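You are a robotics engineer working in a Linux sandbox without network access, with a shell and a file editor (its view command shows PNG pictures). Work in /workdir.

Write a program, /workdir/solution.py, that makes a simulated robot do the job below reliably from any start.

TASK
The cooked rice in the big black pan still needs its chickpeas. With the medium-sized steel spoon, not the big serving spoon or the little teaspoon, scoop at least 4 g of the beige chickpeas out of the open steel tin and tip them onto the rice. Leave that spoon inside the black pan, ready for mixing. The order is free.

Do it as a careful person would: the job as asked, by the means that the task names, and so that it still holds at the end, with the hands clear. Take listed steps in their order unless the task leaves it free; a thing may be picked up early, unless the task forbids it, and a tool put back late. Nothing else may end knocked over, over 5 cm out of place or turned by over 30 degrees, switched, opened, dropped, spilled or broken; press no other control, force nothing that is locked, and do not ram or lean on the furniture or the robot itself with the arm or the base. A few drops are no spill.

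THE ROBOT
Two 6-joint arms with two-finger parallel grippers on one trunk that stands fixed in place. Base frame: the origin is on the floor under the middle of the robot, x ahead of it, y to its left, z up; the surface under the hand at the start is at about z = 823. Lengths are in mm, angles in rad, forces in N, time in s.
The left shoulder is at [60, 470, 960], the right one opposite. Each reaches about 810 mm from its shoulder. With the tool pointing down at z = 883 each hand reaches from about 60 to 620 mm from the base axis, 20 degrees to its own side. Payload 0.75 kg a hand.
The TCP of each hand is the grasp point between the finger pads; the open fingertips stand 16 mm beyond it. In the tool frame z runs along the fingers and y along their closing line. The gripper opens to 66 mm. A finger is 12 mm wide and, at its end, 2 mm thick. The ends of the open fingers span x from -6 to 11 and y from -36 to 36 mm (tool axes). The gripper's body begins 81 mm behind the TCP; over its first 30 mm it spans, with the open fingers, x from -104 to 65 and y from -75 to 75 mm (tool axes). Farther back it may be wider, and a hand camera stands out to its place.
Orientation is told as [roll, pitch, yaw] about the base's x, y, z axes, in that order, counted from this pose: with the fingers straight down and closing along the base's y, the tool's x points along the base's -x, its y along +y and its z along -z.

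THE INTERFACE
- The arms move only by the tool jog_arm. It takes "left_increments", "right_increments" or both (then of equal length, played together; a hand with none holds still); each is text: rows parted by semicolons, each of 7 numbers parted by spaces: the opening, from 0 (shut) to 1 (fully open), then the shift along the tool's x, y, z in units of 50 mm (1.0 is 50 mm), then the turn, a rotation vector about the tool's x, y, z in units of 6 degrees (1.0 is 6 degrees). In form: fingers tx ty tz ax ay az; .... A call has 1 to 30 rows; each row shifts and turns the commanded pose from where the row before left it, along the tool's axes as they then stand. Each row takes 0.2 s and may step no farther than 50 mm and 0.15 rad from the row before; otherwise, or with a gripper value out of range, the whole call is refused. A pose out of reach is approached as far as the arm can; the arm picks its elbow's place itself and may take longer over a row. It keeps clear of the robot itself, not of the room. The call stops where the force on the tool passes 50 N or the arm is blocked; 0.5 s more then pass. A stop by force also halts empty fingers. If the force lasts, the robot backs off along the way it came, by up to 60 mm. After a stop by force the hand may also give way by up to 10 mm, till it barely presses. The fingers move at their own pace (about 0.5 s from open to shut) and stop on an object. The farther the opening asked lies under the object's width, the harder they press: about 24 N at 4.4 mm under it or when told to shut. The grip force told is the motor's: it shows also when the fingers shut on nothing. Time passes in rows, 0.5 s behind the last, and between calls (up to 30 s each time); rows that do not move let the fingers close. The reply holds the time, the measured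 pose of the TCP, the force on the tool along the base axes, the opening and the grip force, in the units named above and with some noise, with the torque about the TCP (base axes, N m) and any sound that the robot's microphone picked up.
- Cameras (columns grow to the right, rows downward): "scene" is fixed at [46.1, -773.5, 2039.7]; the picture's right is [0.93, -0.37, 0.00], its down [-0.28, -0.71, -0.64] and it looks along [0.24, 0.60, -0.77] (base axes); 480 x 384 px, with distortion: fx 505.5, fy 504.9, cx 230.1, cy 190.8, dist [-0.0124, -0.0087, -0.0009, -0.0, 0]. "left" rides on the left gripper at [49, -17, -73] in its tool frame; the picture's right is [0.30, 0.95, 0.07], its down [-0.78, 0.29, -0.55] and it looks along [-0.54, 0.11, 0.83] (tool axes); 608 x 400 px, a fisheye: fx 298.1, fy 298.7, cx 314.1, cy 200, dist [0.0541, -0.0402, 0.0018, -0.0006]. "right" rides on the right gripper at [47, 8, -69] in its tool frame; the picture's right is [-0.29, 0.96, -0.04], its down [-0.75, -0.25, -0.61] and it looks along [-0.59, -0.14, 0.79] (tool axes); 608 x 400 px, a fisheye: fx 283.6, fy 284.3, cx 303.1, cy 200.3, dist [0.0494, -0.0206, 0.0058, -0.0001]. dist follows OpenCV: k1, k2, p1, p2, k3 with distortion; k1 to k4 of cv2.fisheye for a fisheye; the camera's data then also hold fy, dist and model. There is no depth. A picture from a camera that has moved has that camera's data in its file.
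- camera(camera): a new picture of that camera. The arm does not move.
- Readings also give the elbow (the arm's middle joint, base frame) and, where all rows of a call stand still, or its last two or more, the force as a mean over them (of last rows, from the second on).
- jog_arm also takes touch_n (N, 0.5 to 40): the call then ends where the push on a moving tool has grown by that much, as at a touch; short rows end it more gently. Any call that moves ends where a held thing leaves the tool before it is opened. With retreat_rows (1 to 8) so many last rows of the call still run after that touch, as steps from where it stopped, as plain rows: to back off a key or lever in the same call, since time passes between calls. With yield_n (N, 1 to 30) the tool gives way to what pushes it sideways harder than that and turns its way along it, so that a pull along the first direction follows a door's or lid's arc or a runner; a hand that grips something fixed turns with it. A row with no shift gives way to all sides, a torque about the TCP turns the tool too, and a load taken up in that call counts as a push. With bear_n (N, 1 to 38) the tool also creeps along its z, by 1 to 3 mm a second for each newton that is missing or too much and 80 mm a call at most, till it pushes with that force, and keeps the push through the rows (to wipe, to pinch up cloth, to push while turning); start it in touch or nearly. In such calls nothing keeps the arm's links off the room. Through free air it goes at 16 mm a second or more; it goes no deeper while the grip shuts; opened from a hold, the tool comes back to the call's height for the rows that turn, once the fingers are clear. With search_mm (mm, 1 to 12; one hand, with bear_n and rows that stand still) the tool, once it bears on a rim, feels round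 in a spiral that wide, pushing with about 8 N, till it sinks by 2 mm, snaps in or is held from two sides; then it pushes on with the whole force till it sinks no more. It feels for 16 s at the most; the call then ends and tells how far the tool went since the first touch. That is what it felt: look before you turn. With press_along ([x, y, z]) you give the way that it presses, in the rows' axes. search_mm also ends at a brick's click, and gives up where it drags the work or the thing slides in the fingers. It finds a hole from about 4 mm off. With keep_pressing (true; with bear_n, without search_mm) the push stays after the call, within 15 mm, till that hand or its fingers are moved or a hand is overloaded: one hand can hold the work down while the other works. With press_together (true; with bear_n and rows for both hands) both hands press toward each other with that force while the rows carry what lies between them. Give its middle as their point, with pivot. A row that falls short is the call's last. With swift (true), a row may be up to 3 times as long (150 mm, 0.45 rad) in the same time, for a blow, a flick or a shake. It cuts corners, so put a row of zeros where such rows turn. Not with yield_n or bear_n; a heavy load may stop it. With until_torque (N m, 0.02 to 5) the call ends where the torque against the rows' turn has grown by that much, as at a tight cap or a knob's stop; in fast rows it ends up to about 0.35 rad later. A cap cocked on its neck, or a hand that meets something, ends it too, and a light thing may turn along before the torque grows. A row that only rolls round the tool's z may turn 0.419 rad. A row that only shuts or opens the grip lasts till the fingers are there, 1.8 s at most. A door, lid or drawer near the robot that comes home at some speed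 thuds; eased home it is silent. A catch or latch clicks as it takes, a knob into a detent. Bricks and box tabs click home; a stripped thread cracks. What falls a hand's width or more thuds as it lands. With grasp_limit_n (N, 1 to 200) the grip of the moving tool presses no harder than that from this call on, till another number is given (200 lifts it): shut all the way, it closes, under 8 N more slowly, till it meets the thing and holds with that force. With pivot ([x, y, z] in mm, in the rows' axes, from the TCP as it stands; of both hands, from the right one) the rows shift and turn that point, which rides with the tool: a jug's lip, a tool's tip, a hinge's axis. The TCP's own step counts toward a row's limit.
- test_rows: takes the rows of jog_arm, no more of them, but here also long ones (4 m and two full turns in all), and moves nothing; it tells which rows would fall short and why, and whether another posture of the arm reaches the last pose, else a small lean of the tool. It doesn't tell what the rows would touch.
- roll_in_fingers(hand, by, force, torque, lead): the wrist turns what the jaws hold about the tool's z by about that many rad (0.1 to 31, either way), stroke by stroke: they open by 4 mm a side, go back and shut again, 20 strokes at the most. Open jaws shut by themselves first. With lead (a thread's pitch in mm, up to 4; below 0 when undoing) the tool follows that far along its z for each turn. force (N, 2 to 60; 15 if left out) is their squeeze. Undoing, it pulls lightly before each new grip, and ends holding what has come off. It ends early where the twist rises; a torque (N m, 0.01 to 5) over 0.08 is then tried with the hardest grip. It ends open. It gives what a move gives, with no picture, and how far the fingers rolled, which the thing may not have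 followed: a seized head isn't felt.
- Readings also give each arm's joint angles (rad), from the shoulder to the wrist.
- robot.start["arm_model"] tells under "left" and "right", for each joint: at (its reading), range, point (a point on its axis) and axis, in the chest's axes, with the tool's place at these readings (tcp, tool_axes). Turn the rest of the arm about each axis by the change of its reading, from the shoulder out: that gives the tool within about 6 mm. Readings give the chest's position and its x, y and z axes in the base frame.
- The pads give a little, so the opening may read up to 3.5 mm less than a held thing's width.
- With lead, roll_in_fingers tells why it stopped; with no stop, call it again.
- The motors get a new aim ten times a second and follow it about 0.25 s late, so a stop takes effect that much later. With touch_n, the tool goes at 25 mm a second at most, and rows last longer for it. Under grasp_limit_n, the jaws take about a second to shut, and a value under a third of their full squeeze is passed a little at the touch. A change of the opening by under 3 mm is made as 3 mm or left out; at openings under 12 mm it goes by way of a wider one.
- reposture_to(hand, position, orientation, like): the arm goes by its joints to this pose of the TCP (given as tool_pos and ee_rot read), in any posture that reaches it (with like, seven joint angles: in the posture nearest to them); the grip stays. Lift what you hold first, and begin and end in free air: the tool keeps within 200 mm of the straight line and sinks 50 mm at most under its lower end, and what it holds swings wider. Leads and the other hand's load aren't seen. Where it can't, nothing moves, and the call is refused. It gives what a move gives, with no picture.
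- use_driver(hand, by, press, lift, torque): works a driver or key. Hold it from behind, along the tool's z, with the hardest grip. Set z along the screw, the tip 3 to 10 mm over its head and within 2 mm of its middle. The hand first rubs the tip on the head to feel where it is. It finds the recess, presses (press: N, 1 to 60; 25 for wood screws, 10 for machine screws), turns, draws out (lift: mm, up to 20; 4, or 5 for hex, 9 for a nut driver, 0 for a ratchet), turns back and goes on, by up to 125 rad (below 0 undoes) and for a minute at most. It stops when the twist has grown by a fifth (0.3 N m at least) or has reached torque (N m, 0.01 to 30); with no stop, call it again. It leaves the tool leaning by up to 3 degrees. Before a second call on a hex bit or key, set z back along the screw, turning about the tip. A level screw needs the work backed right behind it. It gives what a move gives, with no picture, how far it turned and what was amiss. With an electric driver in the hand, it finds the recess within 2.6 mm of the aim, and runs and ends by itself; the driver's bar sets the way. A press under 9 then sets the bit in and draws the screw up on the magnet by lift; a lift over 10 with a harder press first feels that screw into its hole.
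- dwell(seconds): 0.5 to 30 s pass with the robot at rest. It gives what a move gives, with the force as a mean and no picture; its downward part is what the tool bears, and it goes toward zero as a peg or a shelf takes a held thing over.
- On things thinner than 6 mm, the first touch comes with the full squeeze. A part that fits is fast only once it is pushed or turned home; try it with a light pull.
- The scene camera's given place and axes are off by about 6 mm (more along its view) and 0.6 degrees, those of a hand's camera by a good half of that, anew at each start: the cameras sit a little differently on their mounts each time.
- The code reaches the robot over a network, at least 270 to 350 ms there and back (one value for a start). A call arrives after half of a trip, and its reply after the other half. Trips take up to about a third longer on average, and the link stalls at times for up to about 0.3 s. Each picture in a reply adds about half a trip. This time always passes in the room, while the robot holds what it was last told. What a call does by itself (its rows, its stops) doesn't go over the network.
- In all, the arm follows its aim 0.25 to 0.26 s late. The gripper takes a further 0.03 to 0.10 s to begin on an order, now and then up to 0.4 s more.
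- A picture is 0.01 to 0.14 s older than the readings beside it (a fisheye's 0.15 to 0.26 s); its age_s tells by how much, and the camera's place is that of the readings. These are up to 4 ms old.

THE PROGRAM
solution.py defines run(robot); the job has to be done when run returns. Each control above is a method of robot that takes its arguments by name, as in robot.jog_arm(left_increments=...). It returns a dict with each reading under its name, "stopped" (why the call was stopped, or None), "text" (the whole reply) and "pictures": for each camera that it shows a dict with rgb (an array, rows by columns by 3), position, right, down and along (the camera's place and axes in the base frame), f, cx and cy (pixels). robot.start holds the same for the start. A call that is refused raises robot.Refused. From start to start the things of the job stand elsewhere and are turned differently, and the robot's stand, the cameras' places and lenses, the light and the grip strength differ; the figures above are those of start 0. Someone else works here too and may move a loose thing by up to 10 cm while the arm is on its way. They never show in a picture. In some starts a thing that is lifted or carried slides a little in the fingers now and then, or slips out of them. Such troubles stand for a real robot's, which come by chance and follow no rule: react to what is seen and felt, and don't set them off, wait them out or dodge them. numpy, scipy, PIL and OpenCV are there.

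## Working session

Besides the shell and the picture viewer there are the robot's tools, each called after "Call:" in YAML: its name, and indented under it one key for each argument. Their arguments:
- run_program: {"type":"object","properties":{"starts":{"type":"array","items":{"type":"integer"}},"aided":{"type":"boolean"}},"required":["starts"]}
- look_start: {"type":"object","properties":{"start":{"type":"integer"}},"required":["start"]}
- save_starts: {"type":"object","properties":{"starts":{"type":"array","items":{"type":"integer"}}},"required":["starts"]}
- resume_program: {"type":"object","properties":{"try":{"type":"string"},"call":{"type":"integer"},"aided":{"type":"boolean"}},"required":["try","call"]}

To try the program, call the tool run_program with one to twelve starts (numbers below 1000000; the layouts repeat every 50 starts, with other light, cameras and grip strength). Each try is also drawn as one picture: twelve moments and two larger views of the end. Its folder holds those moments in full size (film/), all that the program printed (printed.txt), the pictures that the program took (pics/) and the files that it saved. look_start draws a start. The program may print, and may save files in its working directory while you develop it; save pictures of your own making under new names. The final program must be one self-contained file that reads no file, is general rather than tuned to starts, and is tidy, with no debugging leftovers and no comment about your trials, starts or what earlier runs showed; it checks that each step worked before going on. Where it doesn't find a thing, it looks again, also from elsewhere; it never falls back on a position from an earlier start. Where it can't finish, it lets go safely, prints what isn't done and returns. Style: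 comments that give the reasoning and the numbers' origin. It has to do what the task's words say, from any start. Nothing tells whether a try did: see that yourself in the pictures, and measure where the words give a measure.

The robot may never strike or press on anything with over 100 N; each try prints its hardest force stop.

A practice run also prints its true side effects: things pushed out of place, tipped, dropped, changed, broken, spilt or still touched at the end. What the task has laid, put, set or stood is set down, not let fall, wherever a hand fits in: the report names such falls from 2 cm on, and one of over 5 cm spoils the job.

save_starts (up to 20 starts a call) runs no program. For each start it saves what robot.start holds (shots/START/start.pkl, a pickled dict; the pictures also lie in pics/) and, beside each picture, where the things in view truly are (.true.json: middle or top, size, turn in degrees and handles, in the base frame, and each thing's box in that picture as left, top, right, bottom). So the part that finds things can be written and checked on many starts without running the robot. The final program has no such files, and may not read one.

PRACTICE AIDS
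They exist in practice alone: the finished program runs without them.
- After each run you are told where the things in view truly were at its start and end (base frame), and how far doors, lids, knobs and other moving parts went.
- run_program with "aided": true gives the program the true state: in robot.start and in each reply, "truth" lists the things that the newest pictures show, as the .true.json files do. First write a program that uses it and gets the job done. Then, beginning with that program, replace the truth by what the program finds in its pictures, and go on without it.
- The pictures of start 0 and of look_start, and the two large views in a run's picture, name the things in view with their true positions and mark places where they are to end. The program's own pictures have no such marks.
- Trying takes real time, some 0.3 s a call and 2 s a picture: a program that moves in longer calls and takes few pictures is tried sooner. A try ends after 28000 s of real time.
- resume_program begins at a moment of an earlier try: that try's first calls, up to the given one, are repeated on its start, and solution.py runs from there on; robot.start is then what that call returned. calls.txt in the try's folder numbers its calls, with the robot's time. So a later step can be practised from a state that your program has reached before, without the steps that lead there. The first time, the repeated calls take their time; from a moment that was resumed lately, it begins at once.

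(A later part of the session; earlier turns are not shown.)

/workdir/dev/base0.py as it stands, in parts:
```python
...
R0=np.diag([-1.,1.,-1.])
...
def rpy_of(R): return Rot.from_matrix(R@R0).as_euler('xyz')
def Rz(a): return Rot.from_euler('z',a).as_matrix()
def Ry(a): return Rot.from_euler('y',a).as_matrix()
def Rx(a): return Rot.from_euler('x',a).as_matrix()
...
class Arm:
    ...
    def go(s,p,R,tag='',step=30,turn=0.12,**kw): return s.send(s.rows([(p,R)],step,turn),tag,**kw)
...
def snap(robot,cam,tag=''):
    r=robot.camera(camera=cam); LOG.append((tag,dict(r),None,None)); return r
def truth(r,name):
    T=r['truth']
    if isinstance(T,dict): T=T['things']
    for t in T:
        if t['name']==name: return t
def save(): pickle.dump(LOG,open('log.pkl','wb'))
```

Call:
run_program:
  starts: [0]
  aided: true

```text
start 0: the program ran to its end; ended at 19 s after 16 calls; force stops 0; side effects: none; picture: runs/003_start0/film.png
truly, at the start (base frame, mm): spoon middle [408.0, -154.0, 832.0], turned 168.0 degrees; chickpea tin middle [490.0, -2.0, 873.0], turned -65.0 degrees; black cooking pan middle [470.0, 329.0, 880.0], turned -54.0 degrees; tea pan middle [438.0, -619.0, 872.0], turned -65.0 degrees; steel tumbler middle [573.0, 77.0, 869.0], turned -73.0 degrees
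truly, at the end (base frame, mm): spoon middle [408.0, -154.0, 832.0], turned 168.0 degrees; chickpea tin middle [490.0, -2.0, 873.0], turned -65.0 degrees; black cooking pan middle [470.0, 329.0, 880.0], turned -54.0 degrees; steel rice spoon middle [599.0, -329.0, 835.0], turned -72.0 degrees; teaspoon middle [655.0, -222.0, 828.0], turned -90.0 degrees; steel tumbler middle [573.0, 77.0, 869.0], turned -73.0 degrees; tea pan middle [438.0, -619.0, 872.0], turned -65.0 degrees; steel tumbler middle [648.0, -63.0, 869.0], turned -110.0 degrees
truly, parts that move: large burner knob turns from 0 (shut) to 180 (open) degrees: 0 at the start, 0 to 0 on the way, 0 at the end
'tilt': 0, 'foot_top_z': [823.0, 847.0]}, {'name': 'steel tumbler', 'centre': [573.0, 77.0, 869.0], 'size': [74.0, 72.0, 92.0], 'yaw': -73.0, 'tilt': 0, 'foot_top_z': [823.0, 915.0]}, {'name': 'teaspoon', 'centre': [655.0, -222.0, 828.0], 'size': [140.0, 24.0, 10.0], 'yaw': -90.0, 'tilt': 0, 'foot_top_z': [822.0, 833.0]}]
t: 15.3
left_tool_pos: [282.0, 215.4, 1123.3]
left_ee_rot: [0.007, 0.004, 0.0]
left_wrist_force: [3.3, -3.3, 4.6]
left_torque: [0.35, 0.32, -0.05]
left_opening: 66.0
left_finger_force: 0.0
left_joint angles: [0.855, -0.045, 0.0, 1.414, -0.002, 1.782, 0.853]
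left_elbow: [89.8, 436.1, 1262.0]
right_tool_pos: [257.5, -325.2, 903.0]
right_ee_rot: [0.093, -0.264, 1.135]
right_wrist_force: [10.9, 6.5, 0.0]
right_torque: [-0.18, 0.27, 0.16]
right_opening: 66.0
right_finger_force: 0.1
right_joint angles: [0.44, -0.312, 0.0, 2.48, 0.318, 0.855, -0.904]
right_elbow: [27.9, -485.1, 1264.1]
right joints allow a turn about the tool's z of: [3.84, -2.094]
chest position: [-0.1, -0.2, 960.0]
chest axes: [[1.0, 0.0, 0.0], [0.0, 1.0, 0.0], [0.0, 0.0, 1.0]]
up t 18.6 cmd [ 461.57 -111.74 1074.24] err [-112.07 -136.46   29.56] rerr [ -3.     6.05 -13.29] F [-9.1 -9.5 -9.9] op 66.0 stop None pics []
taken
[{'name': 'spoon', 'centre': [408.0, -154.0, 832.0], 'size': [189.0, 39.0, 18.0], 'yaw': 168.0, 'tilt': 0, 'foot_top_z': [823.0, 841.0], 'handles': [[434.0, -160.0, 832.0]]}, {'name': 'chickpea tin', 'centre': [490.0, -2.0, 873.0], 'size': [84.0, 84.0, 100.0], 'yaw': -65.0, 'tilt': 0, 'foot_top_z': [823.0, 923.0]}, {'name': 'black cooking pan', 'centre': [470.0, 329.0, 880.0], 'size': [369.0, 312.0, 113.0], 'yaw': -54.0, 'tilt': 0, 'foot_top_z': [823.0, 936.0], 'handles': [[631.0, 242.0, 923.0], [309.0, 417.0, 923.0]]}, {'name': 'steel rice spoon', 'centre': [599.0, -329.0, 835.0], 'size': [330.0, 67.0, 23.0], 'yaw': -72.0, 'tilt': 0, 'foot_top_z': [823.0, 847.0]}, {'name': 'teaspoon', 'centre': [655.0, -222.0, 828.0], 'size': [140.0, 24.0, 10.0], 'yaw': -90.0, 'tilt': 0, 'foot_top_z': [822.0, 833.0]}, {'name': 'steel tumbler', 'centre': [573.0, 77.0, 869.0], 'size': [74.0, 72.0, 92.0], 'yaw': -73.0, 'tilt': 0, 'foot_top_z': [823.0, 915.0]}, {'name': 'tea pan', 'centre': [438.0, -619.0, 872.0], 'size': [288.0, 145.0, 98.0], 'yaw': -65.0, 'tilt': 0, 'foot_top_z': [823.0, 922.0], 'handles': [[478.0, -695.0, 899.0]]}, {'name': 'steel tumbler', 'centre':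 [648.0, -63.0, 869.0], 'size': [74.0, 72.0, 92.0], 'yaw': -110.0, 'tilt': 0, 'foot_top_z': [823.0, 915.0]}]
```

```bash
cd /workdir; ls -R runs/003_start0; grep -E "cmd" runs/003_start0/printed.txt; cat runs/003_start0/calls.txt | cut -c1-200
```

```text
runs/003_start0:
calls.txt
film
film.png
log.pkl
pics
printed.txt
solution.py

runs/003_start0/film:
00_0s.png
01_0s.png
02_6s.png
03_6s.png
04_8s.png
05_8s.png
06_15s.png
07_15s.png
08_16s.png
09_16s.png
10_19s.png
11_19s.png

runs/003_start0/pics:
000_left.json
000_left.png
000_right.json
000_right.png
000_scene.json
000_scene.png
002_right.json
002_right.png
005_right.json
005_right.png
007_right.json
007_right.png
008_scene.json
008_scene.png
010_right.json
010_right.png
012_right.json
012_right.png
015_right.json
015_right.png
016_scene.json
016_scene.png
018_right.json
018_right.png
tin330 t 3.5 cmd [ 543.57   40.26 1104.24] err [ -74.07 -160.26   10.86] rerr [ -3.33   6.44 -13.88] F [-8.9 -7.5 -5.4] op 66.0 stop None pics []
tin210 t 5.9 cmd [546.4   43.08 990.33] err [ -81.5  -161.38    1.67] rerr [ -4.28   6.96 -13.63] F [19.3 15.4  3.1] op 66.0 stop None pics []
tin210b t 7.7 cmd [516.4   13.08 990.33] err [ -88.2  -153.28    6.17] rerr [ -4.16   6.9  -13.72] F [15.9 13.3  4. ] op 66.0 stop None pics []
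sp260 t 10.5 cmd [ 461.57 -111.74 1034.24] err [-109.67 -131.96   25.16] rerr [ -3.57   6.26 -13.56] F [11.4 10.1  5.2] op 66.0 stop None pics []
sp140 t 13.0 cmd [427.65 -88.65 914.24] err [-117.15 -133.25   40.16] rerr [ -2.73   5.28 -13.83] F [1.8 1.  7.1] op 66.0 stop None pics []
spside t 15.3 cmd [ 407.65 -198.65  859.24] err [-150.15 -126.55   43.76] rerr [ -3.13   6.32 -13.34] F [10.9  6.5  0. ] op 66.0 stop None pics []
up t 18.6 cmd [ 461.57 -111.74 1074.24] err [-112.07 -136.46   29.56] rerr [ -3.     6.05 -13.29] F [-9.1 -9.5 -9.9] op 66.0 stop None pics []
1 3.5 s jog_arm
2 3.9 s camera
3 5.9 s jog_arm
4 6.3 s camera
5 7.7 s jog_arm
6 8.0 s camera
7 8.5 s camera
8 10.5 s jog_arm
9 10.8 s camera
10 13.0 s jog_arm
11 13.3 s camera
12 15.3 s jog_arm
13 15.6 s camera
14 16.1 s camera
15 18.6 s jog_arm
16 19.0 s camera
```

View /workdir/runs/003_start0/film.png

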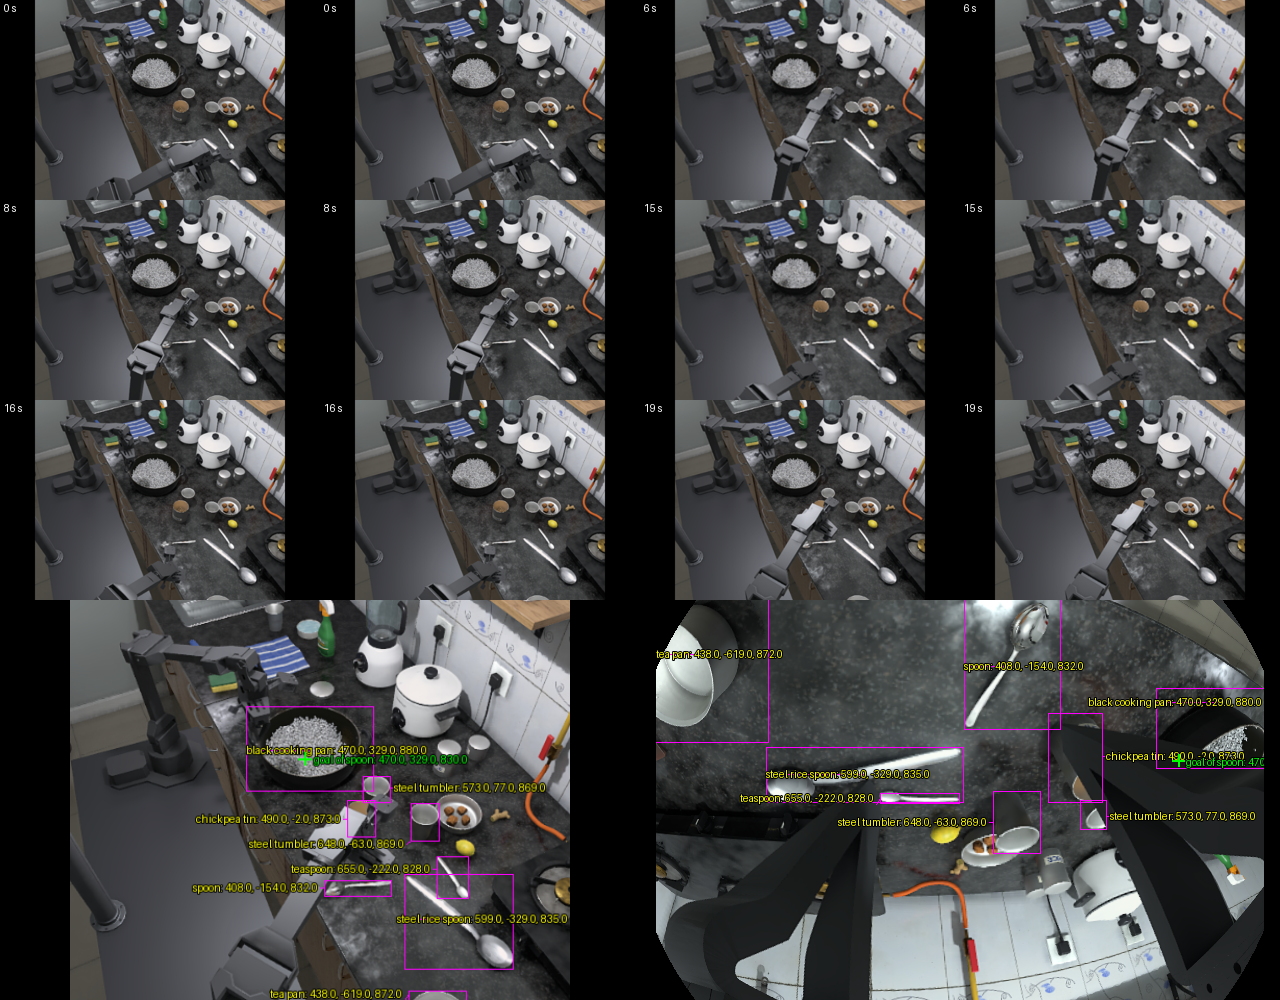

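```bash
cd /workdir; python3 -c "
import pickle,json,numpy as np
L=pickle.load(open('runs/003_start0/log.pkl','rb'))
print(L[0][1]['text']); print(list(L[0][1].keys())); print(list(L[1][1].keys()))
for i in range(40):
    T={}
    for c in ['scene','left','right']:
        for t in json.load(open(f'shots/{i}/pics/000_{c}.true.json'))['things']: T[t['name']]=t
    o=f'{i:2d}'
    for n in ['spoon','chickpea tin','black cooking pan']:
        c=np.array(T[n]['centre'][:2]); 
        if n=='spoon':
            y=np.radians(T[n]['yaw']); c=c-70*np.array([np.cos(y),np.sin(y)])
        d=c-[60,-470]; e=c-[60,470]
        o+=f' | R {np.hypot(*d):4.0f} az {np.degrees(np.arctan2(d[1],d[0])):3.0f} L {np.hypot(*e):4.0f}'
        if n=='spoon': o+=f' rel {(T[n][\"yaw\"]-np.degrees(np.arctan2(d[1],d[0]))+180)%360-180:5.0f} d_tin {np.hypot(*(c-T[\"chickpea tin\"][\"centre\"][:2])):4.0f}'
    o+=f' tin-pan {np.hypot(*(c-T[\"chickpea tin\"][\"centre\"][:2])):4.0f}'
    print(o)
"
```

```text
t: 3.5
left_tool_pos: [282.0, 215.4, 1123.4]
left_ee_rot: [0.007, 0.004, 0.0]
left_wrist_force: [3.7, -3.6, 4.6]
left_torque: [0.31, 0.34, -0.04]
left_opening: 66.0
left_finger_force: 0.1
left_joint angles: [0.855, -0.045, 0.0, 1.414, -0.002, 1.782, 0.853]
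left_elbow: [89.8, 436.1, 1262.0]
right_tool_pos: [469.5, -120.0, 1115.1]
right_ee_rot: [0.024, -0.225, 0.536]
right_wrist_force: [-8.9, -7.5, -5.4]
right_torque: [0.25, -0.11, 0.04]
right_opening: 66.0
right_finger_force: 0.0
right_joint angles: [0.712, 0.724, 0.0, 0.267, -0.016, 1.927, 0.166]
right_elbow: [243.9, -311.0, 1145.0]
right hand out of reach, approached as far as the arm can: row 14 (row 14: the arm is stretched; short by 26.0 mm and 0.035 rad)
right joints allow a turn about the tool's z of: [2.793, -3.142]
chest position: [-0.1, -0.2, 960.0]
chest axes: [[1.0, 0.0, 0.0], [0.0, 1.0, 0.0], [0.0, 0.0, 1.0]]
['stopped', 'text', 't', 'left_tool_pos', 'left_ee_rot', 'left_wrist_force', 'left_torque', 'left_opening', 'left_finger_force', 'left_joint angles', 'left_elbow', 'right_tool_pos', 'right_ee_rot', 'right_wrist_force', 'right_torque', 'right_opening', 'right_finger_force', 'right_joint angles', 'right_elbow', 'right hand out of reach, approached as far as the arm can', "right joints allow a turn about the tool's z of", 'chest position', 'chest axes', 'truth', 'pictures']
['stopped', 'text', 'taken', 'truth', 'pictures']
 0 | R  514 az  36 L  762 rel   132 d_tin  167 | R  636 az  47 L  639 | R  898 az  63 L  434 tin-pan  332
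 1 | R  253 az  13 L  918 rel    90 d_tin  254 | R  450 az  40 L  735 | R  706 az  57 L  515 tin-pan  306
 2 | R  431 az  18 L  902 rel   176 d_tin  137 | R  482 az  34 L  778 | R  648 az  54 L  563 tin-pan  254
 3 | R  242 az  17 L  901 rel    -8 d_tin  266 | R  483 az  36 L  766 | R  651 az  52 L  584 tin-pan  232
 4 | R  442 az  41 L  733 rel   124 d_tin  249 | R  605 az  62 L  499 | R  900 az  66 L  379 tin-pan  301
 5 | R  611 az  33 L  799 rel   179 d_tin  148 | R  641 az  46 L  655 | R  881 az  53 L  574 tin-pan  260
 6 | R  414 az  27 L  840 rel    90 d_tin  209 | R  411 az  56 L  642 | R  820 az  62 L  445 tin-pan  412
 7 | R  345 az  53 L  697 rel  -127 d_tin  131 | R  475 az  50 L  652 | R  763 az  60 L  474 tin-pan  306
 8 | R  301 az  16 L  907 rel    97 d_tin  234 | R  408 az  50 L  679 | R  688 az  56 L  531 tin-pan  286
 9 | R  428 az  28 L  829 rel  -169 d_tin  105 | R  467 az  41 L  728 | R  752 az  55 L  536 tin-pan  323
10 | R  273 az  42 L  785 rel   -25 d_tin  275 | R  548 az  43 L  692 | R  758 az  62 L  453 tin-pan  294
11 | R  403 az  39 L  751 rel   -70 d_tin  159 | R  561 az  38 L  745 | R  705 az  59 L  495 tin-pan  275
12 | R  431 az  13 L  942 rel    86 d_tin  280 | R  453 az  50 L  662 | R  747 az  60 L  477 tin-pan  311
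13 | R  484 az  47 L  671 rel  -137 d_tin  130 | R  435 az  62 L  591 | R  795 az  59 L  486 tin-pan  362
14 | R  261 az  28 L  849 rel    59 d_tin  226 | R  448 az  50 L  666 | R  761 az  53 L  559 tin-pan  316
15 | R  223 az  15 L  907 rel    55 d_tin  262 | R  439 az  43 L  717 | R  669 az  64 L  445 tin-pan  306
16 | R  420 az  18 L  906 rel    88 d_tin  256 | R  465 az  51 L  650 | R  759 az  57 L  508 tin-pan  302
17 | R  509 az  34 L  784 rel   121 d_tin  208 | R  620 az  52 L  595 | R  841 az  65 L  391 tin-pan  281
18 | R  456 az  29 L  826 rel   -20 d_tin  200 | R  581 az  46 L  660 | R  908 az  55 L  557 tin-pan  346
19 | R  409 az  12 L  941 rel   133 d_tin  304 | R  453 az  53 L  637 | R  780 az  59 L  485 tin-pan  332
20 | R  424 az  25 L  853 rel   163 d_tin  160 | R  422 az  47 L  696 | R  664 az  60 L  490 tin-pan  273
21 | R  256 az  47 L  773 rel   -58 d_tin  183 | R  434 az  40 L  740 | R  708 az  53 L  568 tin-pan  301
22 | R  324 az  33 L  810 rel   -27 d_tin  219 | R  538 az  39 L  732 | R  740 az  53 L  564 tin-pan  254
23 | R  542 az  34 L  779 rel  -177 d_tin  110 | R  562 az  45 L  670 | R  907 az  53 L  591 tin-pan  357
24 | R  524 az  52 L  619 rel  -144 d_tin  162 | R  559 az  35 L  770 | R  774 az  57 L  509 tin-pan  332
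25 | R  317 az  34 L  806 rel   -37 d_tin  233 | R  534 az  46 L  668 | R  761 az  58 L  496 tin-pan  265
26 | R  288 az  20 L  885 rel     6 d_tin  211 | R  437 az  44 L  709 | R  696 az  60 L  480 tin-pan  302
27 | R  414 az  39 L  751 rel   -75 d_tin  204 | R  617 az  42 L  704 | R  838 az  57 L  517 tin-pan  292
28 | R  419 az  14 L  933 rel    80 d_tin  272 | R  447 az  50 L  661 | R  761 az  53 L  565 tin-pan  315
29 | R  427 az  27 L  837 rel  -157 d_tin  113 | R  446 az  42 L  724 | R  732 az  50 L  602 tin-pan  298
30 | R  350 az  55 L  683 rel  -114 d_tin  178 | R  426 az  31 L  807 | R  692 az  55 L  548 tin-pan  347
31 | R  324 az  21 L  880 rel    85 d_tin  231 | R  513 az  39 L  732 | R  707 az  59 L  498 tin-pan  281
32 | R  489 az  30 L  810 rel  -125 d_tin  124 | R  559 az  42 L  705 | R  779 az  59 L  486 tin-pan  295
33 | R  590 az  30 L  826 rel   162 d_tin  207 | R  582 az  50 L  620 | R  825 az  63 L  423 tin-pan  291
34 | R  417 az  32 L  805 rel    -3 d_tin  206 | R  611 az  39 L  728 | R  817 az  56 L  531 tin-pan  288
35 | R  420 az  20 L  890 rel   146 d_tin  157 | R  445 az  40 L  734 | R  793 az  52 L  584 tin-pan  367
36 | R  388 az  13 L  931 rel    55 d_tin  295 | R  533 az  46 L  667 | R  765 az  55 L  536 tin-pan  253
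37 | R  475 az   4 L 1020 rel   106 d_tin  296 | R  444 az  42 L  724 | R  692 az  58 L  504 tin-pan  296
38 | R  296 az  50 L  739 rel   -63 d_tin  244 | R  538 az  46 L  668 | R  730 az  59 L  493 tin-pan  237
39 | R  210 az  12 L  918 rel    23 d_tin  242 | R  438 az  27 L  836 | R  719 az  57 L  513 tin-pan  405
```

```bash
cd /workdir; cat >> dev/base0.py <<'E'
L1,L2,L3,OFF=305.9,300.0,199.8,0.1959
RT=np.array([[0,0,1.],[0,1,0],[-1,0,0]])
LIM=np.array([[-3.054,3.054],[-1.815,1.2217],[0.035,3.106],[-3.054,3.054],[-1.8326,2.199],[-3.054,3.054]])
def shoulder(side): return np.array([60,470. if side=='left' else -470.,960.])
def fk(side,q):
    a=q[1]+OFF; b=q[1]+q[2]
    w=shoulder(side)+Rz(q[0])@np.array([L1*np.sin(a)+L2*np.sin(b),0,L1*np.cos(a)+L2*np.cos(b)])
    R=Rz(q[0])@Ry(b-np.pi/2)@Rx(q[3])@Ry(q[4])@Rx(q[5])@RT
    return w+L3*R[:,2],R
def ik(side,p,R):
    w=p-L3*R[:,2]-shoulder(side); q1=np.arctan2(w[1],w[0]); r=np.hypot(w[0],w[1]); d=np.hypot(r,w[2])
    if d>L1+L2-1e-3: return None
    a=np.arctan2(r,w[2])-np.arccos((L1*L1+d*d-L2*L2)/(2*L1*d)); b=a+np.pi-np.arccos((L1*L1+L2*L2-d*d)/(2*L1*L2))
    M=(Rz(q1)@Ry(b-np.pi/2)).T@R@RT.T
    return np.array([q1,a-OFF,b-a+OFF,np.arctan2(M[1,0],-M[2,0]),np.arccos(np.clip(M[0,0],-1,1)),np.arctan2(M[0,1],M[0,2])])
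def qread(side,r):
    q=np.array(r[side+'_joint angles'])[[0,1,3,4,5,6]]
    return q*np.array([-1,1,1,-1,1,-1]) if side=='left' else q
E
python3 - <<'E'
exec(open('/workdir/dev/base0.py').read())
L=pickle.load(open('/workdir/runs/003_start0/log.pkl','rb'))
for tag,r,_,_ in L:
    if 't' in r:
      for s in ['right','left']:
        q=qread(s,r); p,R=fk(s,q); print(p-r[s+'_tool_pos'],(rpy_of(R)-r[s+'_ee_rot'])*1000,(ik(s,p,R)-q)*1000)
E
cat > dev/e1.py <<'E'
def run(robot):
    a=Arm(robot,'right')
    sp=truth(robot.start,'spoon'); tin=truth(robot.start,'chickpea tin')
    z0=tin['foot_top_z'][0]
    c=np.array(tin['centre']); 
    def view(target,h,yaw,lean,tag):
        R=Rz(yaw)@Ry(-lean)@R0
        p=np.array([target[0],target[1],z0+h])-R@np.array([47,8,-69.])
        print(ik('right',p,R))
        r=a.go(p,R,tag)
        r=snap(robot,'right',tag)
    view(c+[-70,-70,0],330,45*D,0*D,'tin330')
    view(c+[-30,-30,0],220,45*D,0*D,'tin210')
    view(c+[-70,-70,0],220,45*D,0*D,'tin210b')
    snap(robot,'scene')
    s=np.array(sp['centre'])
    view(s+[-70,0,0],260,0*D,0*D,'sp260')
    view(s+[-70,0,0],160,0*D,0*D,'sp140')
    view(s+[0,-20,0],160,90*D,0*D,'sp140')
    view(s+[0,-130,0],85,90*D,35*D,'spside')
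    snap(robot,'scene')
    view(s,300,45*D,20*D,'up')
    save()
E
cat dev/base0.py dev/e1.py > solution.py
```

```text
[ 0.22 -0.36 -0.21] [0.04 2.23 0.05] [ 0.  0. -0. -0.  0. -0.]
[ 0.11 -0.2  -0.64] [ 1.37  0.71 -1.57] [ 0.  0. -0. -0.  0.  0.]
[-0.49  0.73 -0.49] [2.03 1.69 0.87] [-0.  0. -0.  0.  0. -0.]
[ 0.11 -0.2  -0.64] [ 1.37  0.71 -1.57] [ 0.  0. -0. -0.  0.  0.]
[-0.31  0.65  0.2 ] [0.51 0.58 1.05] [-0. -0. -0.  0.  0. -0.]
[ 0.11 -0.2  -0.64] [ 1.37  0.71 -1.57] [ 0.  0. -0. -0.  0.  0.]
[-0.06 -0.11 -0.57] [ 0.75  3.16 -0.16] [-0. -0. -0.  0.  0. -0.]
[ 0.11 -0.2  -0.64] [ 1.37  0.71 -1.57] [ 0.  0. -0. -0.  0.  0.]
[-0.18 -0.29 -0.25] [-1.82  0.91  1.06] [-0.  0.  0.  0.  0.  0.]
[ 0.11 -0.2  -0.64] [ 1.37  0.71 -1.57] [ 0.  0. -0. -0.  0.  0.]
[ 0.04  0.3  -0.01] [-1.43  1.48  1.44] [0. 0. 0. 0. 0. 0.]
[ 0.11 -0.2  -0.54] [ 1.37  0.71 -1.57] [ 0.  0. -0. -0.  0.  0.]
[-0.39 -0.18 -0.04] [-0.07  1.72  0.09] [-0.  0.  0.  0. -0. -0.]
[ 0.11 -0.2  -0.54] [ 1.37  0.71 -1.57] [ 0.  0. -0. -0.  0.  0.]
```

Call:
run_program:
  starts: [25]
  aided: true

```text
start 25: the program ran to its end; ended at 24 s after 18 calls; force stops 0; side effects: none; picture: runs/004_start25/film.png
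truly, at the start (base frame, mm): spoon middle [392.0, -296.0, 835.0], turned -3.0 degrees; chickpea tin middle [431.0, -86.0, 876.0], turned -176.0 degrees; black cooking pan middle [460.0, 177.0, 883.0], turned 175.0 degrees; steel tumbler middle [543.0, -60.0, 872.0], turned -144.0 degrees; steel tumbler middle [627.0, -191.0, 872.0], turned -76.0 degrees
truly, at the end (base frame, mm): spoon middle [392.0, -296.0, 835.0], turned -3.0 degrees; chickpea tin middle [431.0, -86.0, 876.0], turned -176.0 degrees; black cooking pan middle [460.0, 177.0, 883.0], turned 175.0 degrees; steel tumbler middle [627.0, -191.0, 872.0], turned -76.0 degrees; steel tumbler middle [543.0, -60.0, 872.0], turned -144.0 degrees; teaspoon middle [618.0, -340.0, 831.0], turned -86.0 degrees; steel rice spoon middle [557.0, -419.0, 838.0], turned -75.0 degrees; lemon middle [672.0, -324.0, 847.0], turned -58.0 degrees; lump of jaggery middle [732.0, -154.0, 842.0], turned -32.0 degrees; lump of jaggery middle [745.0, -190.0, 843.0], turned -21.0 degrees; jaggery bowl middle [756.0, -166.0, 844.0], turned -47.0 degrees; lump of jaggery middle [767.0, -141.0, 843.0], turned -35.0 degrees; lump of jaggery middle [780.0, -177.0, 845.0], turned -34.0 degrees; piece of ginger middle [803.0, -292.0, 836.0], turned 13.0 degrees
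truly, parts that move: rice cooker heat dial turns from 210 (shut) to 0 (open) degrees: 210 at the start, 210 to 210 on the way, 210 at the end; large burner knob turns from 0 (shut) to 180 (open) degrees: 0 at the start, 0 to 0 on the way, 0 at the end
[0.79 0.5  0.76 0.   1.88 0.  ]
tin330 t 2.2 cmd [ 399.89 -128.42 1087.  ] err [ 0.31 -0.58  2.2 ] rerr [ 0.28 -0.28 -0.31] F [-19.1 -17.9 -14.5] op 66.1 stop None pics []
[0.79 0.7  0.78 0.   1.66 0.  ]
tin210 t 4.7 cmd [439.89 -88.42 977.  ] err [-0.09 -1.18  4.1 ] rerr [-0.08  0.08 -0.19] F [-20.4 -19.4  -7.7] op 66.1 stop None pics []
[0.79 0.45 1.22 0.   1.48 0.  ]
tin210b t 6.5 cmd [ 399.89 -128.42  977.  ] err [  2.81   1.22 -10.7 ] rerr [-0.85  0.85 -0.19] F [15.9 17.1  2.4] op 66.1 stop None pics []
[ 0.49 -0.02  1.74  0.    1.42  0.49]
sp260 t 9.9 cmd [ 369. -304. 1017.] err [ 3.8  2.7 -5.2] rerr [0.11 0.4  0.63] F [13.6  7.6  1.7] op 66.1 stop None pics []
[0.49 0.08 1.96 0.   1.1  0.49]
sp140 t 12.3 cmd [ 369. -304.  917.] err [2.6 1.1 6.6] rerr [ 0.63 -0.69  0.23] F [2.3 0.6 6.4] op 66.1 stop None pics []
[ 0.53  0.21  1.78  0.    1.15 -1.04]
sp140 t 16.9 cmd [ 400. -269.  917.] err [-1.7 -2.   1.9] rerr [ 0.52 -0.   -0.5 ] F [-11.8  -7.4  -1. ] op 66.1 stop None pics []
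[ 0.02  0.19  2.1   0.76  0.99 -2.02]
spside t 19.5 cmd [ 400.   -347.92  881.44] err [2.1  2.42 4.26] rerr [ 0.07 -0.84  0.51] F [2.7 0.3 4. ] op 66.1 stop None pics []
[ 0.46  0.06  1.48  0.11  1.27 -0.34]
up t 23.2 cmd [ 445.57 -253.74 1077.24] err [-4.47 -2.96  1.46] rerr [ 0.82 -0.06  0.18] F [-13.   -7.4  -8.3] op 66.1 stop None pics []
```

```bash
cd /workdir; cat > dev/mont.py <<'E'
import sys,glob,cv2,numpy as np
# mont.py out cols scale files...
out,cols,sc=sys.argv[1],int(sys.argv[2]),float(sys.argv[3]); fs=sys.argv[4:]
ims=[]
for f in fs:
    im=cv2.imread(f); c=np.zeros((400,608,3),np.uint8); 
    if im.shape[0]>400 or im.shape[1]>608:
        k=min(400/im.shape[0],608/im.shape[1]); im=cv2.resize(im,None,fx=k,fy=k,interpolation=cv2.INTER_AREA)
    c[:im.shape[0],:im.shape[1]]=im[:400,:608]
    c=cv2.resize(c,None,fx=sc,fy=sc,interpolation=cv2.INTER_CUBIC if sc>1 else cv2.INTER_AREA)
    cv2.putText(c,f.split('/')[-3][-12:]+'/'+f.split('/')[-1][:-4],(4,14),0,0.45,(0,255,255),1); ims.append(c)
while len(ims)%cols: ims.append(ims[0]*0)
cv2.imwrite(out,np.vstack([np.hstack(ims[i:i+cols]) for i in range(0,len(ims),cols)]))
E
python3 dev/mont.py pics/a.png 3 1 $(ls runs/004_start25/pics/*right.png | tail -n +2) $(ls runs/004_start25/pics/*scene.png | tail -1)
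```

```text
(no output)
```

View /workdir/pics/a.png

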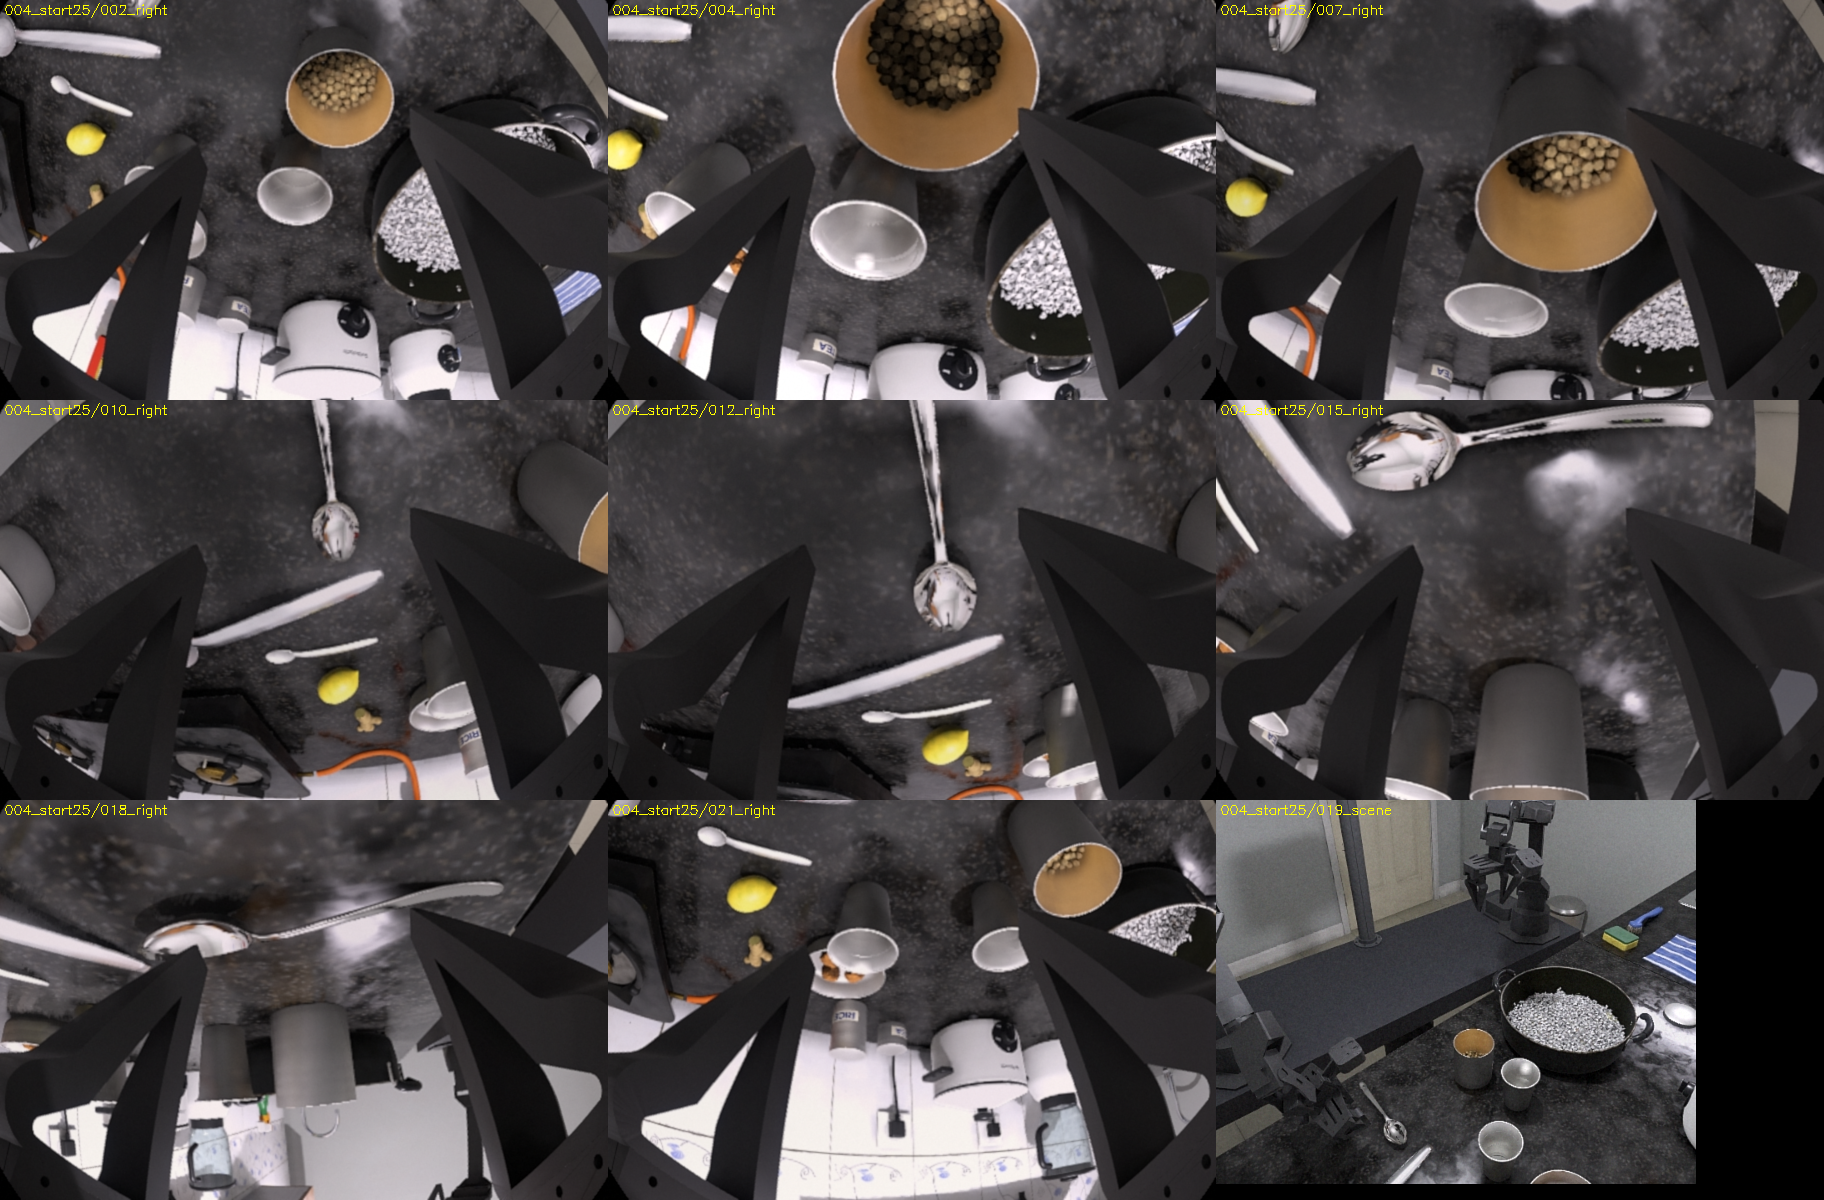

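```bash
cd /workdir; cat >> dev/base0.py <<'E'
class Cam:
    def __init__(s,d):
        s.rgb=d['rgb']; s.p=np.array(d['position'],float); s.R=np.array([d['right'],d['down'],d['along']],float).T
        u,_,vt=np.linalg.svd(s.R); s.R=u@vt
        s.f=np.array([d['f'],d.get('fy',d['f'])]); s.c=np.array([d['cx'],d['cy']]); s.k=np.array(d['dist'],float); s.fish=d['model']=='fisheye'
    def proj(s,P):
        X=(np.asarray(P,float)-s.p)@s.R; k=s.k
        if s.fish:
            r=np.hypot(X[...,0],X[...,1])+1e-9; t=np.arctan2(r,X[...,2]); t2=t*t
            return X[...,:2]*(t*(1+t2*(k[0]+t2*(k[1]+t2*(k[2]+t2*k[3]))))/r)[...,None]*s.f+s.c
        x=X[...,0]/X[...,2]; y=X[...,1]/X[...,2]; r2=x*x+y*y; g=1+r2*(k[0]+r2*(k[1]+r2*k[4]))
        return np.stack([x*g+2*k[2]*x*y+k[3]*(r2+2*x*x),y*g+k[2]*(r2+2*y*y)+2*k[3]*x*y],-1)*s.f+s.c
    def ray(s,uv):
        m=(np.asarray(uv,float)-s.c)/s.f; k=s.k; rd=np.linalg.norm(m,axis=-1)+1e-9
        if s.fish:
            t=rd.copy()
            for _ in range(12):
                t2=t*t; t=rd/(1+t2*(k[0]+t2*(k[1]+t2*(k[2]+t2*k[3]))))
            v=np.concatenate([m*(np.sin(t)/rd)[...,None],np.cos(t)[...,None]],-1)
        else:
            n=cv2.undistortPoints(m.reshape(-1,1,2),np.eye(3),k).reshape(m.shape); v=np.concatenate([n,np.ones(n.shape[:-1]+(1,))],-1); v/=np.linalg.norm(v,axis=-1,keepdims=True)
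        return v@s.R.T
    def onz(s,uv,z):
        v=s.ray(uv); return s.p+v*((z-s.p[2])/v[...,2])[...,None]
    def warp(s,P,im=None):
        uv=s.proj(P).astype(np.float32); return cv2.remap(s.rgb if im is None else im,uv[...,0],uv[...,1],cv2.INTER_CUBIC)
E
python3 - <<'E'
exec(open('/workdir/dev/base0.py').read())
import json
for i in range(40):
    for c in ['scene','right']:
      for t in json.load(open(f'/workdir/shots/{i}/pics/000_{c}.true.json'))['things']:
        if t['tilt']!=0 and c=='scene': print(i,t)
L=pickle.load(open('/workdir/runs/004_start25/log.pkl','rb'))
C=[Cam(r['pictures']['right']) for t,r,_,_ in L if 'right' in r.get('pictures',{})]
ex=np.array([np.cos(-3*D),np.sin(-3*D),0]); ey=np.array([-ex[1],ex[0],0]); ez=np.array([0,0,1.]); o=np.array([392,-296,835.])
def plane(c,e1,e2,h=40):
    u,v=np.meshgrid(np.arange(-120,120,1/6),np.arange(h,-h,-1/6)); im=c.warp(o+u[...,None]*e1+v[...,None]*e2)[...,::-1].copy()
    im[::60,::4]=(0,255,0); im[::4,::60]=(0,255,0); return im
cv2.imwrite('/workdir/pics/a.png',np.vstack([plane(C[4],ex,ey,30),plane(C[5],ex,ey,30),plane(C[6],ex,ez,30),plane(C[6],ex,ey,30)]))
c=C[1]
for z in [926,860]:
    u,v=np.meshgrid(np.arange(-60,60,1/6),np.arange(60,-60,-1/6)); 
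ims=[]
for c in C[:3]:
  row=[]
  for z in [926,860]:
    im=c.warp(np.stack([431+u,-86+v,z+0*u],-1))[...,::-1].copy(); im[::60,::4]=(0,255,0); im[::4,::60]=(0,255,0); row.append(cv2.resize(im,None,fx=.75,fy=.75,interpolation=cv2.INTER_AREA))
  ims.append(np.vstack(row))
cv2.imwrite('/workdir/pics/b.png',np.hstack(ims))
E
```

```text
Traceback (most recent call last):
  File "<stdin>", line 6, in <module>
KeyError: 'tilt'
```

View /workdir/pics/a.png

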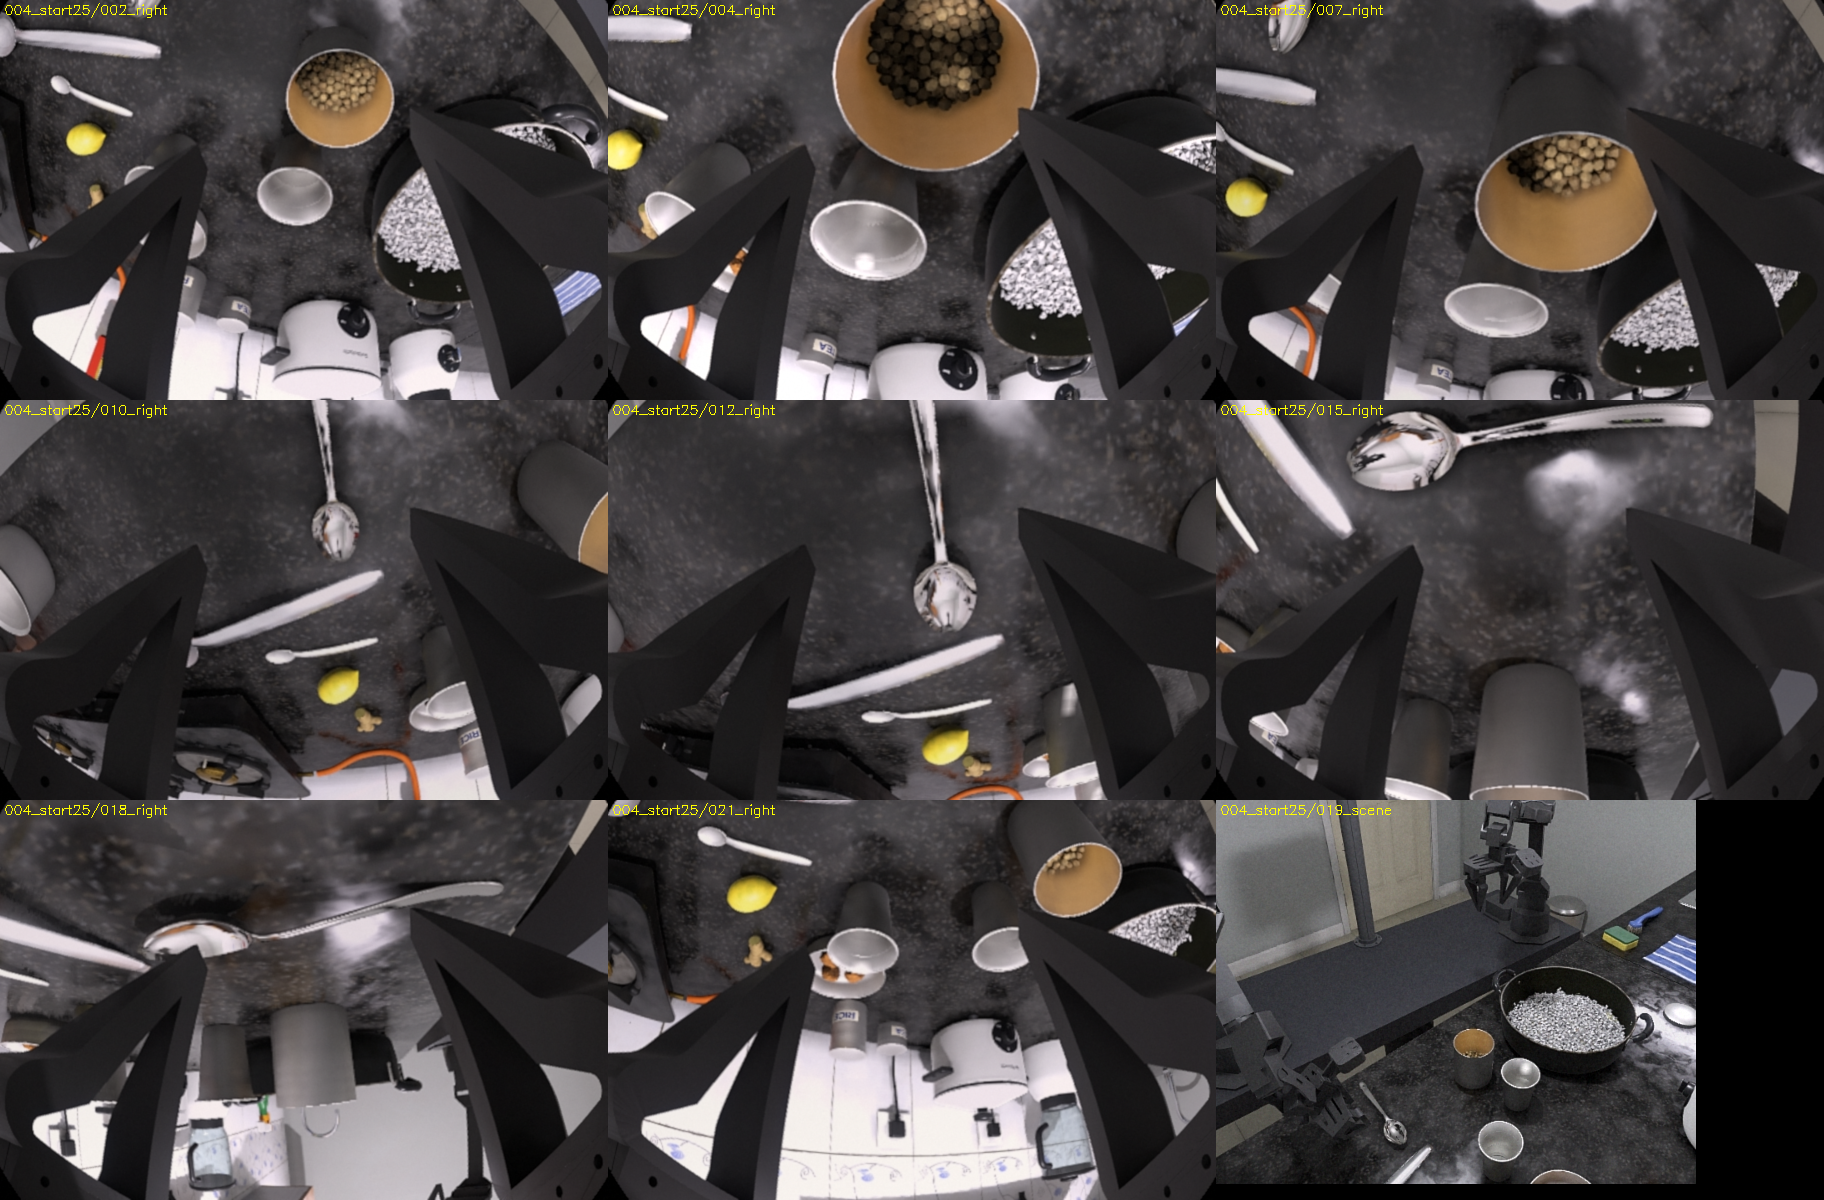

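View /workdir/pics/b.png

```text
The path /workdir/pics/b.png does not exist. Please provide a valid path.
```

```bash
cd /workdir; python3 - <<'E'
exec(open('/workdir/dev/base0.py').read())
import json
for i in range(40):
    for c in ['scene']:
      for t in json.load(open(f'/workdir/shots/{i}/pics/000_{c}.true.json'))['things']:
        if t.get('tilt',0)!=0 and c=='scene': print(i,t)
L=pickle.load(open('/workdir/runs/004_start25/log.pkl','rb'))
C=[Cam(r['pictures']['right']) for t,r,_,_ in L if 'right' in r.get('pictures',{})]
ex=np.array([np.cos(-3*D),np.sin(-3*D),0]); ey=np.array([-ex[1],ex[0],0]); ez=np.array([0,0,1.]); o=np.array([392,-296,835.])
def plane(c,e1,e2,h=40):
    u,v=np.meshgrid(np.arange(-120,120,1/5),np.arange(h,-h,-1/5)); im=c.warp(o+u[...,None]*e1+v[...,None]*e2)[...,::-1].copy()
    im[::50,::4]=(0,255,0); im[::4,::50]=(0,255,0); return im
cv2.imwrite('/workdir/pics/a.png',np.vstack([plane(C[4],ex,ey,30),plane(C[5],ex,ey,30),plane(C[6],ex,ez,30)]))
u,v=np.meshgrid(np.arange(-60,60,1/3),np.arange(60,-60,-1/3)); 
ims=[]
for c in C[:3]:
  row=[]
  for z in [926,860]:
    im=c.warp(np.stack([431+u,-86+v,z+0*u],-1))[...,::-1].copy(); im[::30,::4]=(0,255,0); im[::4,::30]=(0,255,0); row.append(im)
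  ims.append(np.vstack(row))
cv2.imwrite('/workdir/pics/b.png',np.hstack(ims))
E
```

```text
21 {'name': 'spoon', 'centre': [303.0, -296.0, 837.0], 'size': [189.0, 39.0, 18.0], 'yaw': -11.0, 'tilt': 5, 'foot_top_z': [824.0, 849.0], 'handles': [[277.0, -291.0, 836.0]], 'box': [93, 167, 157, 222]}
```

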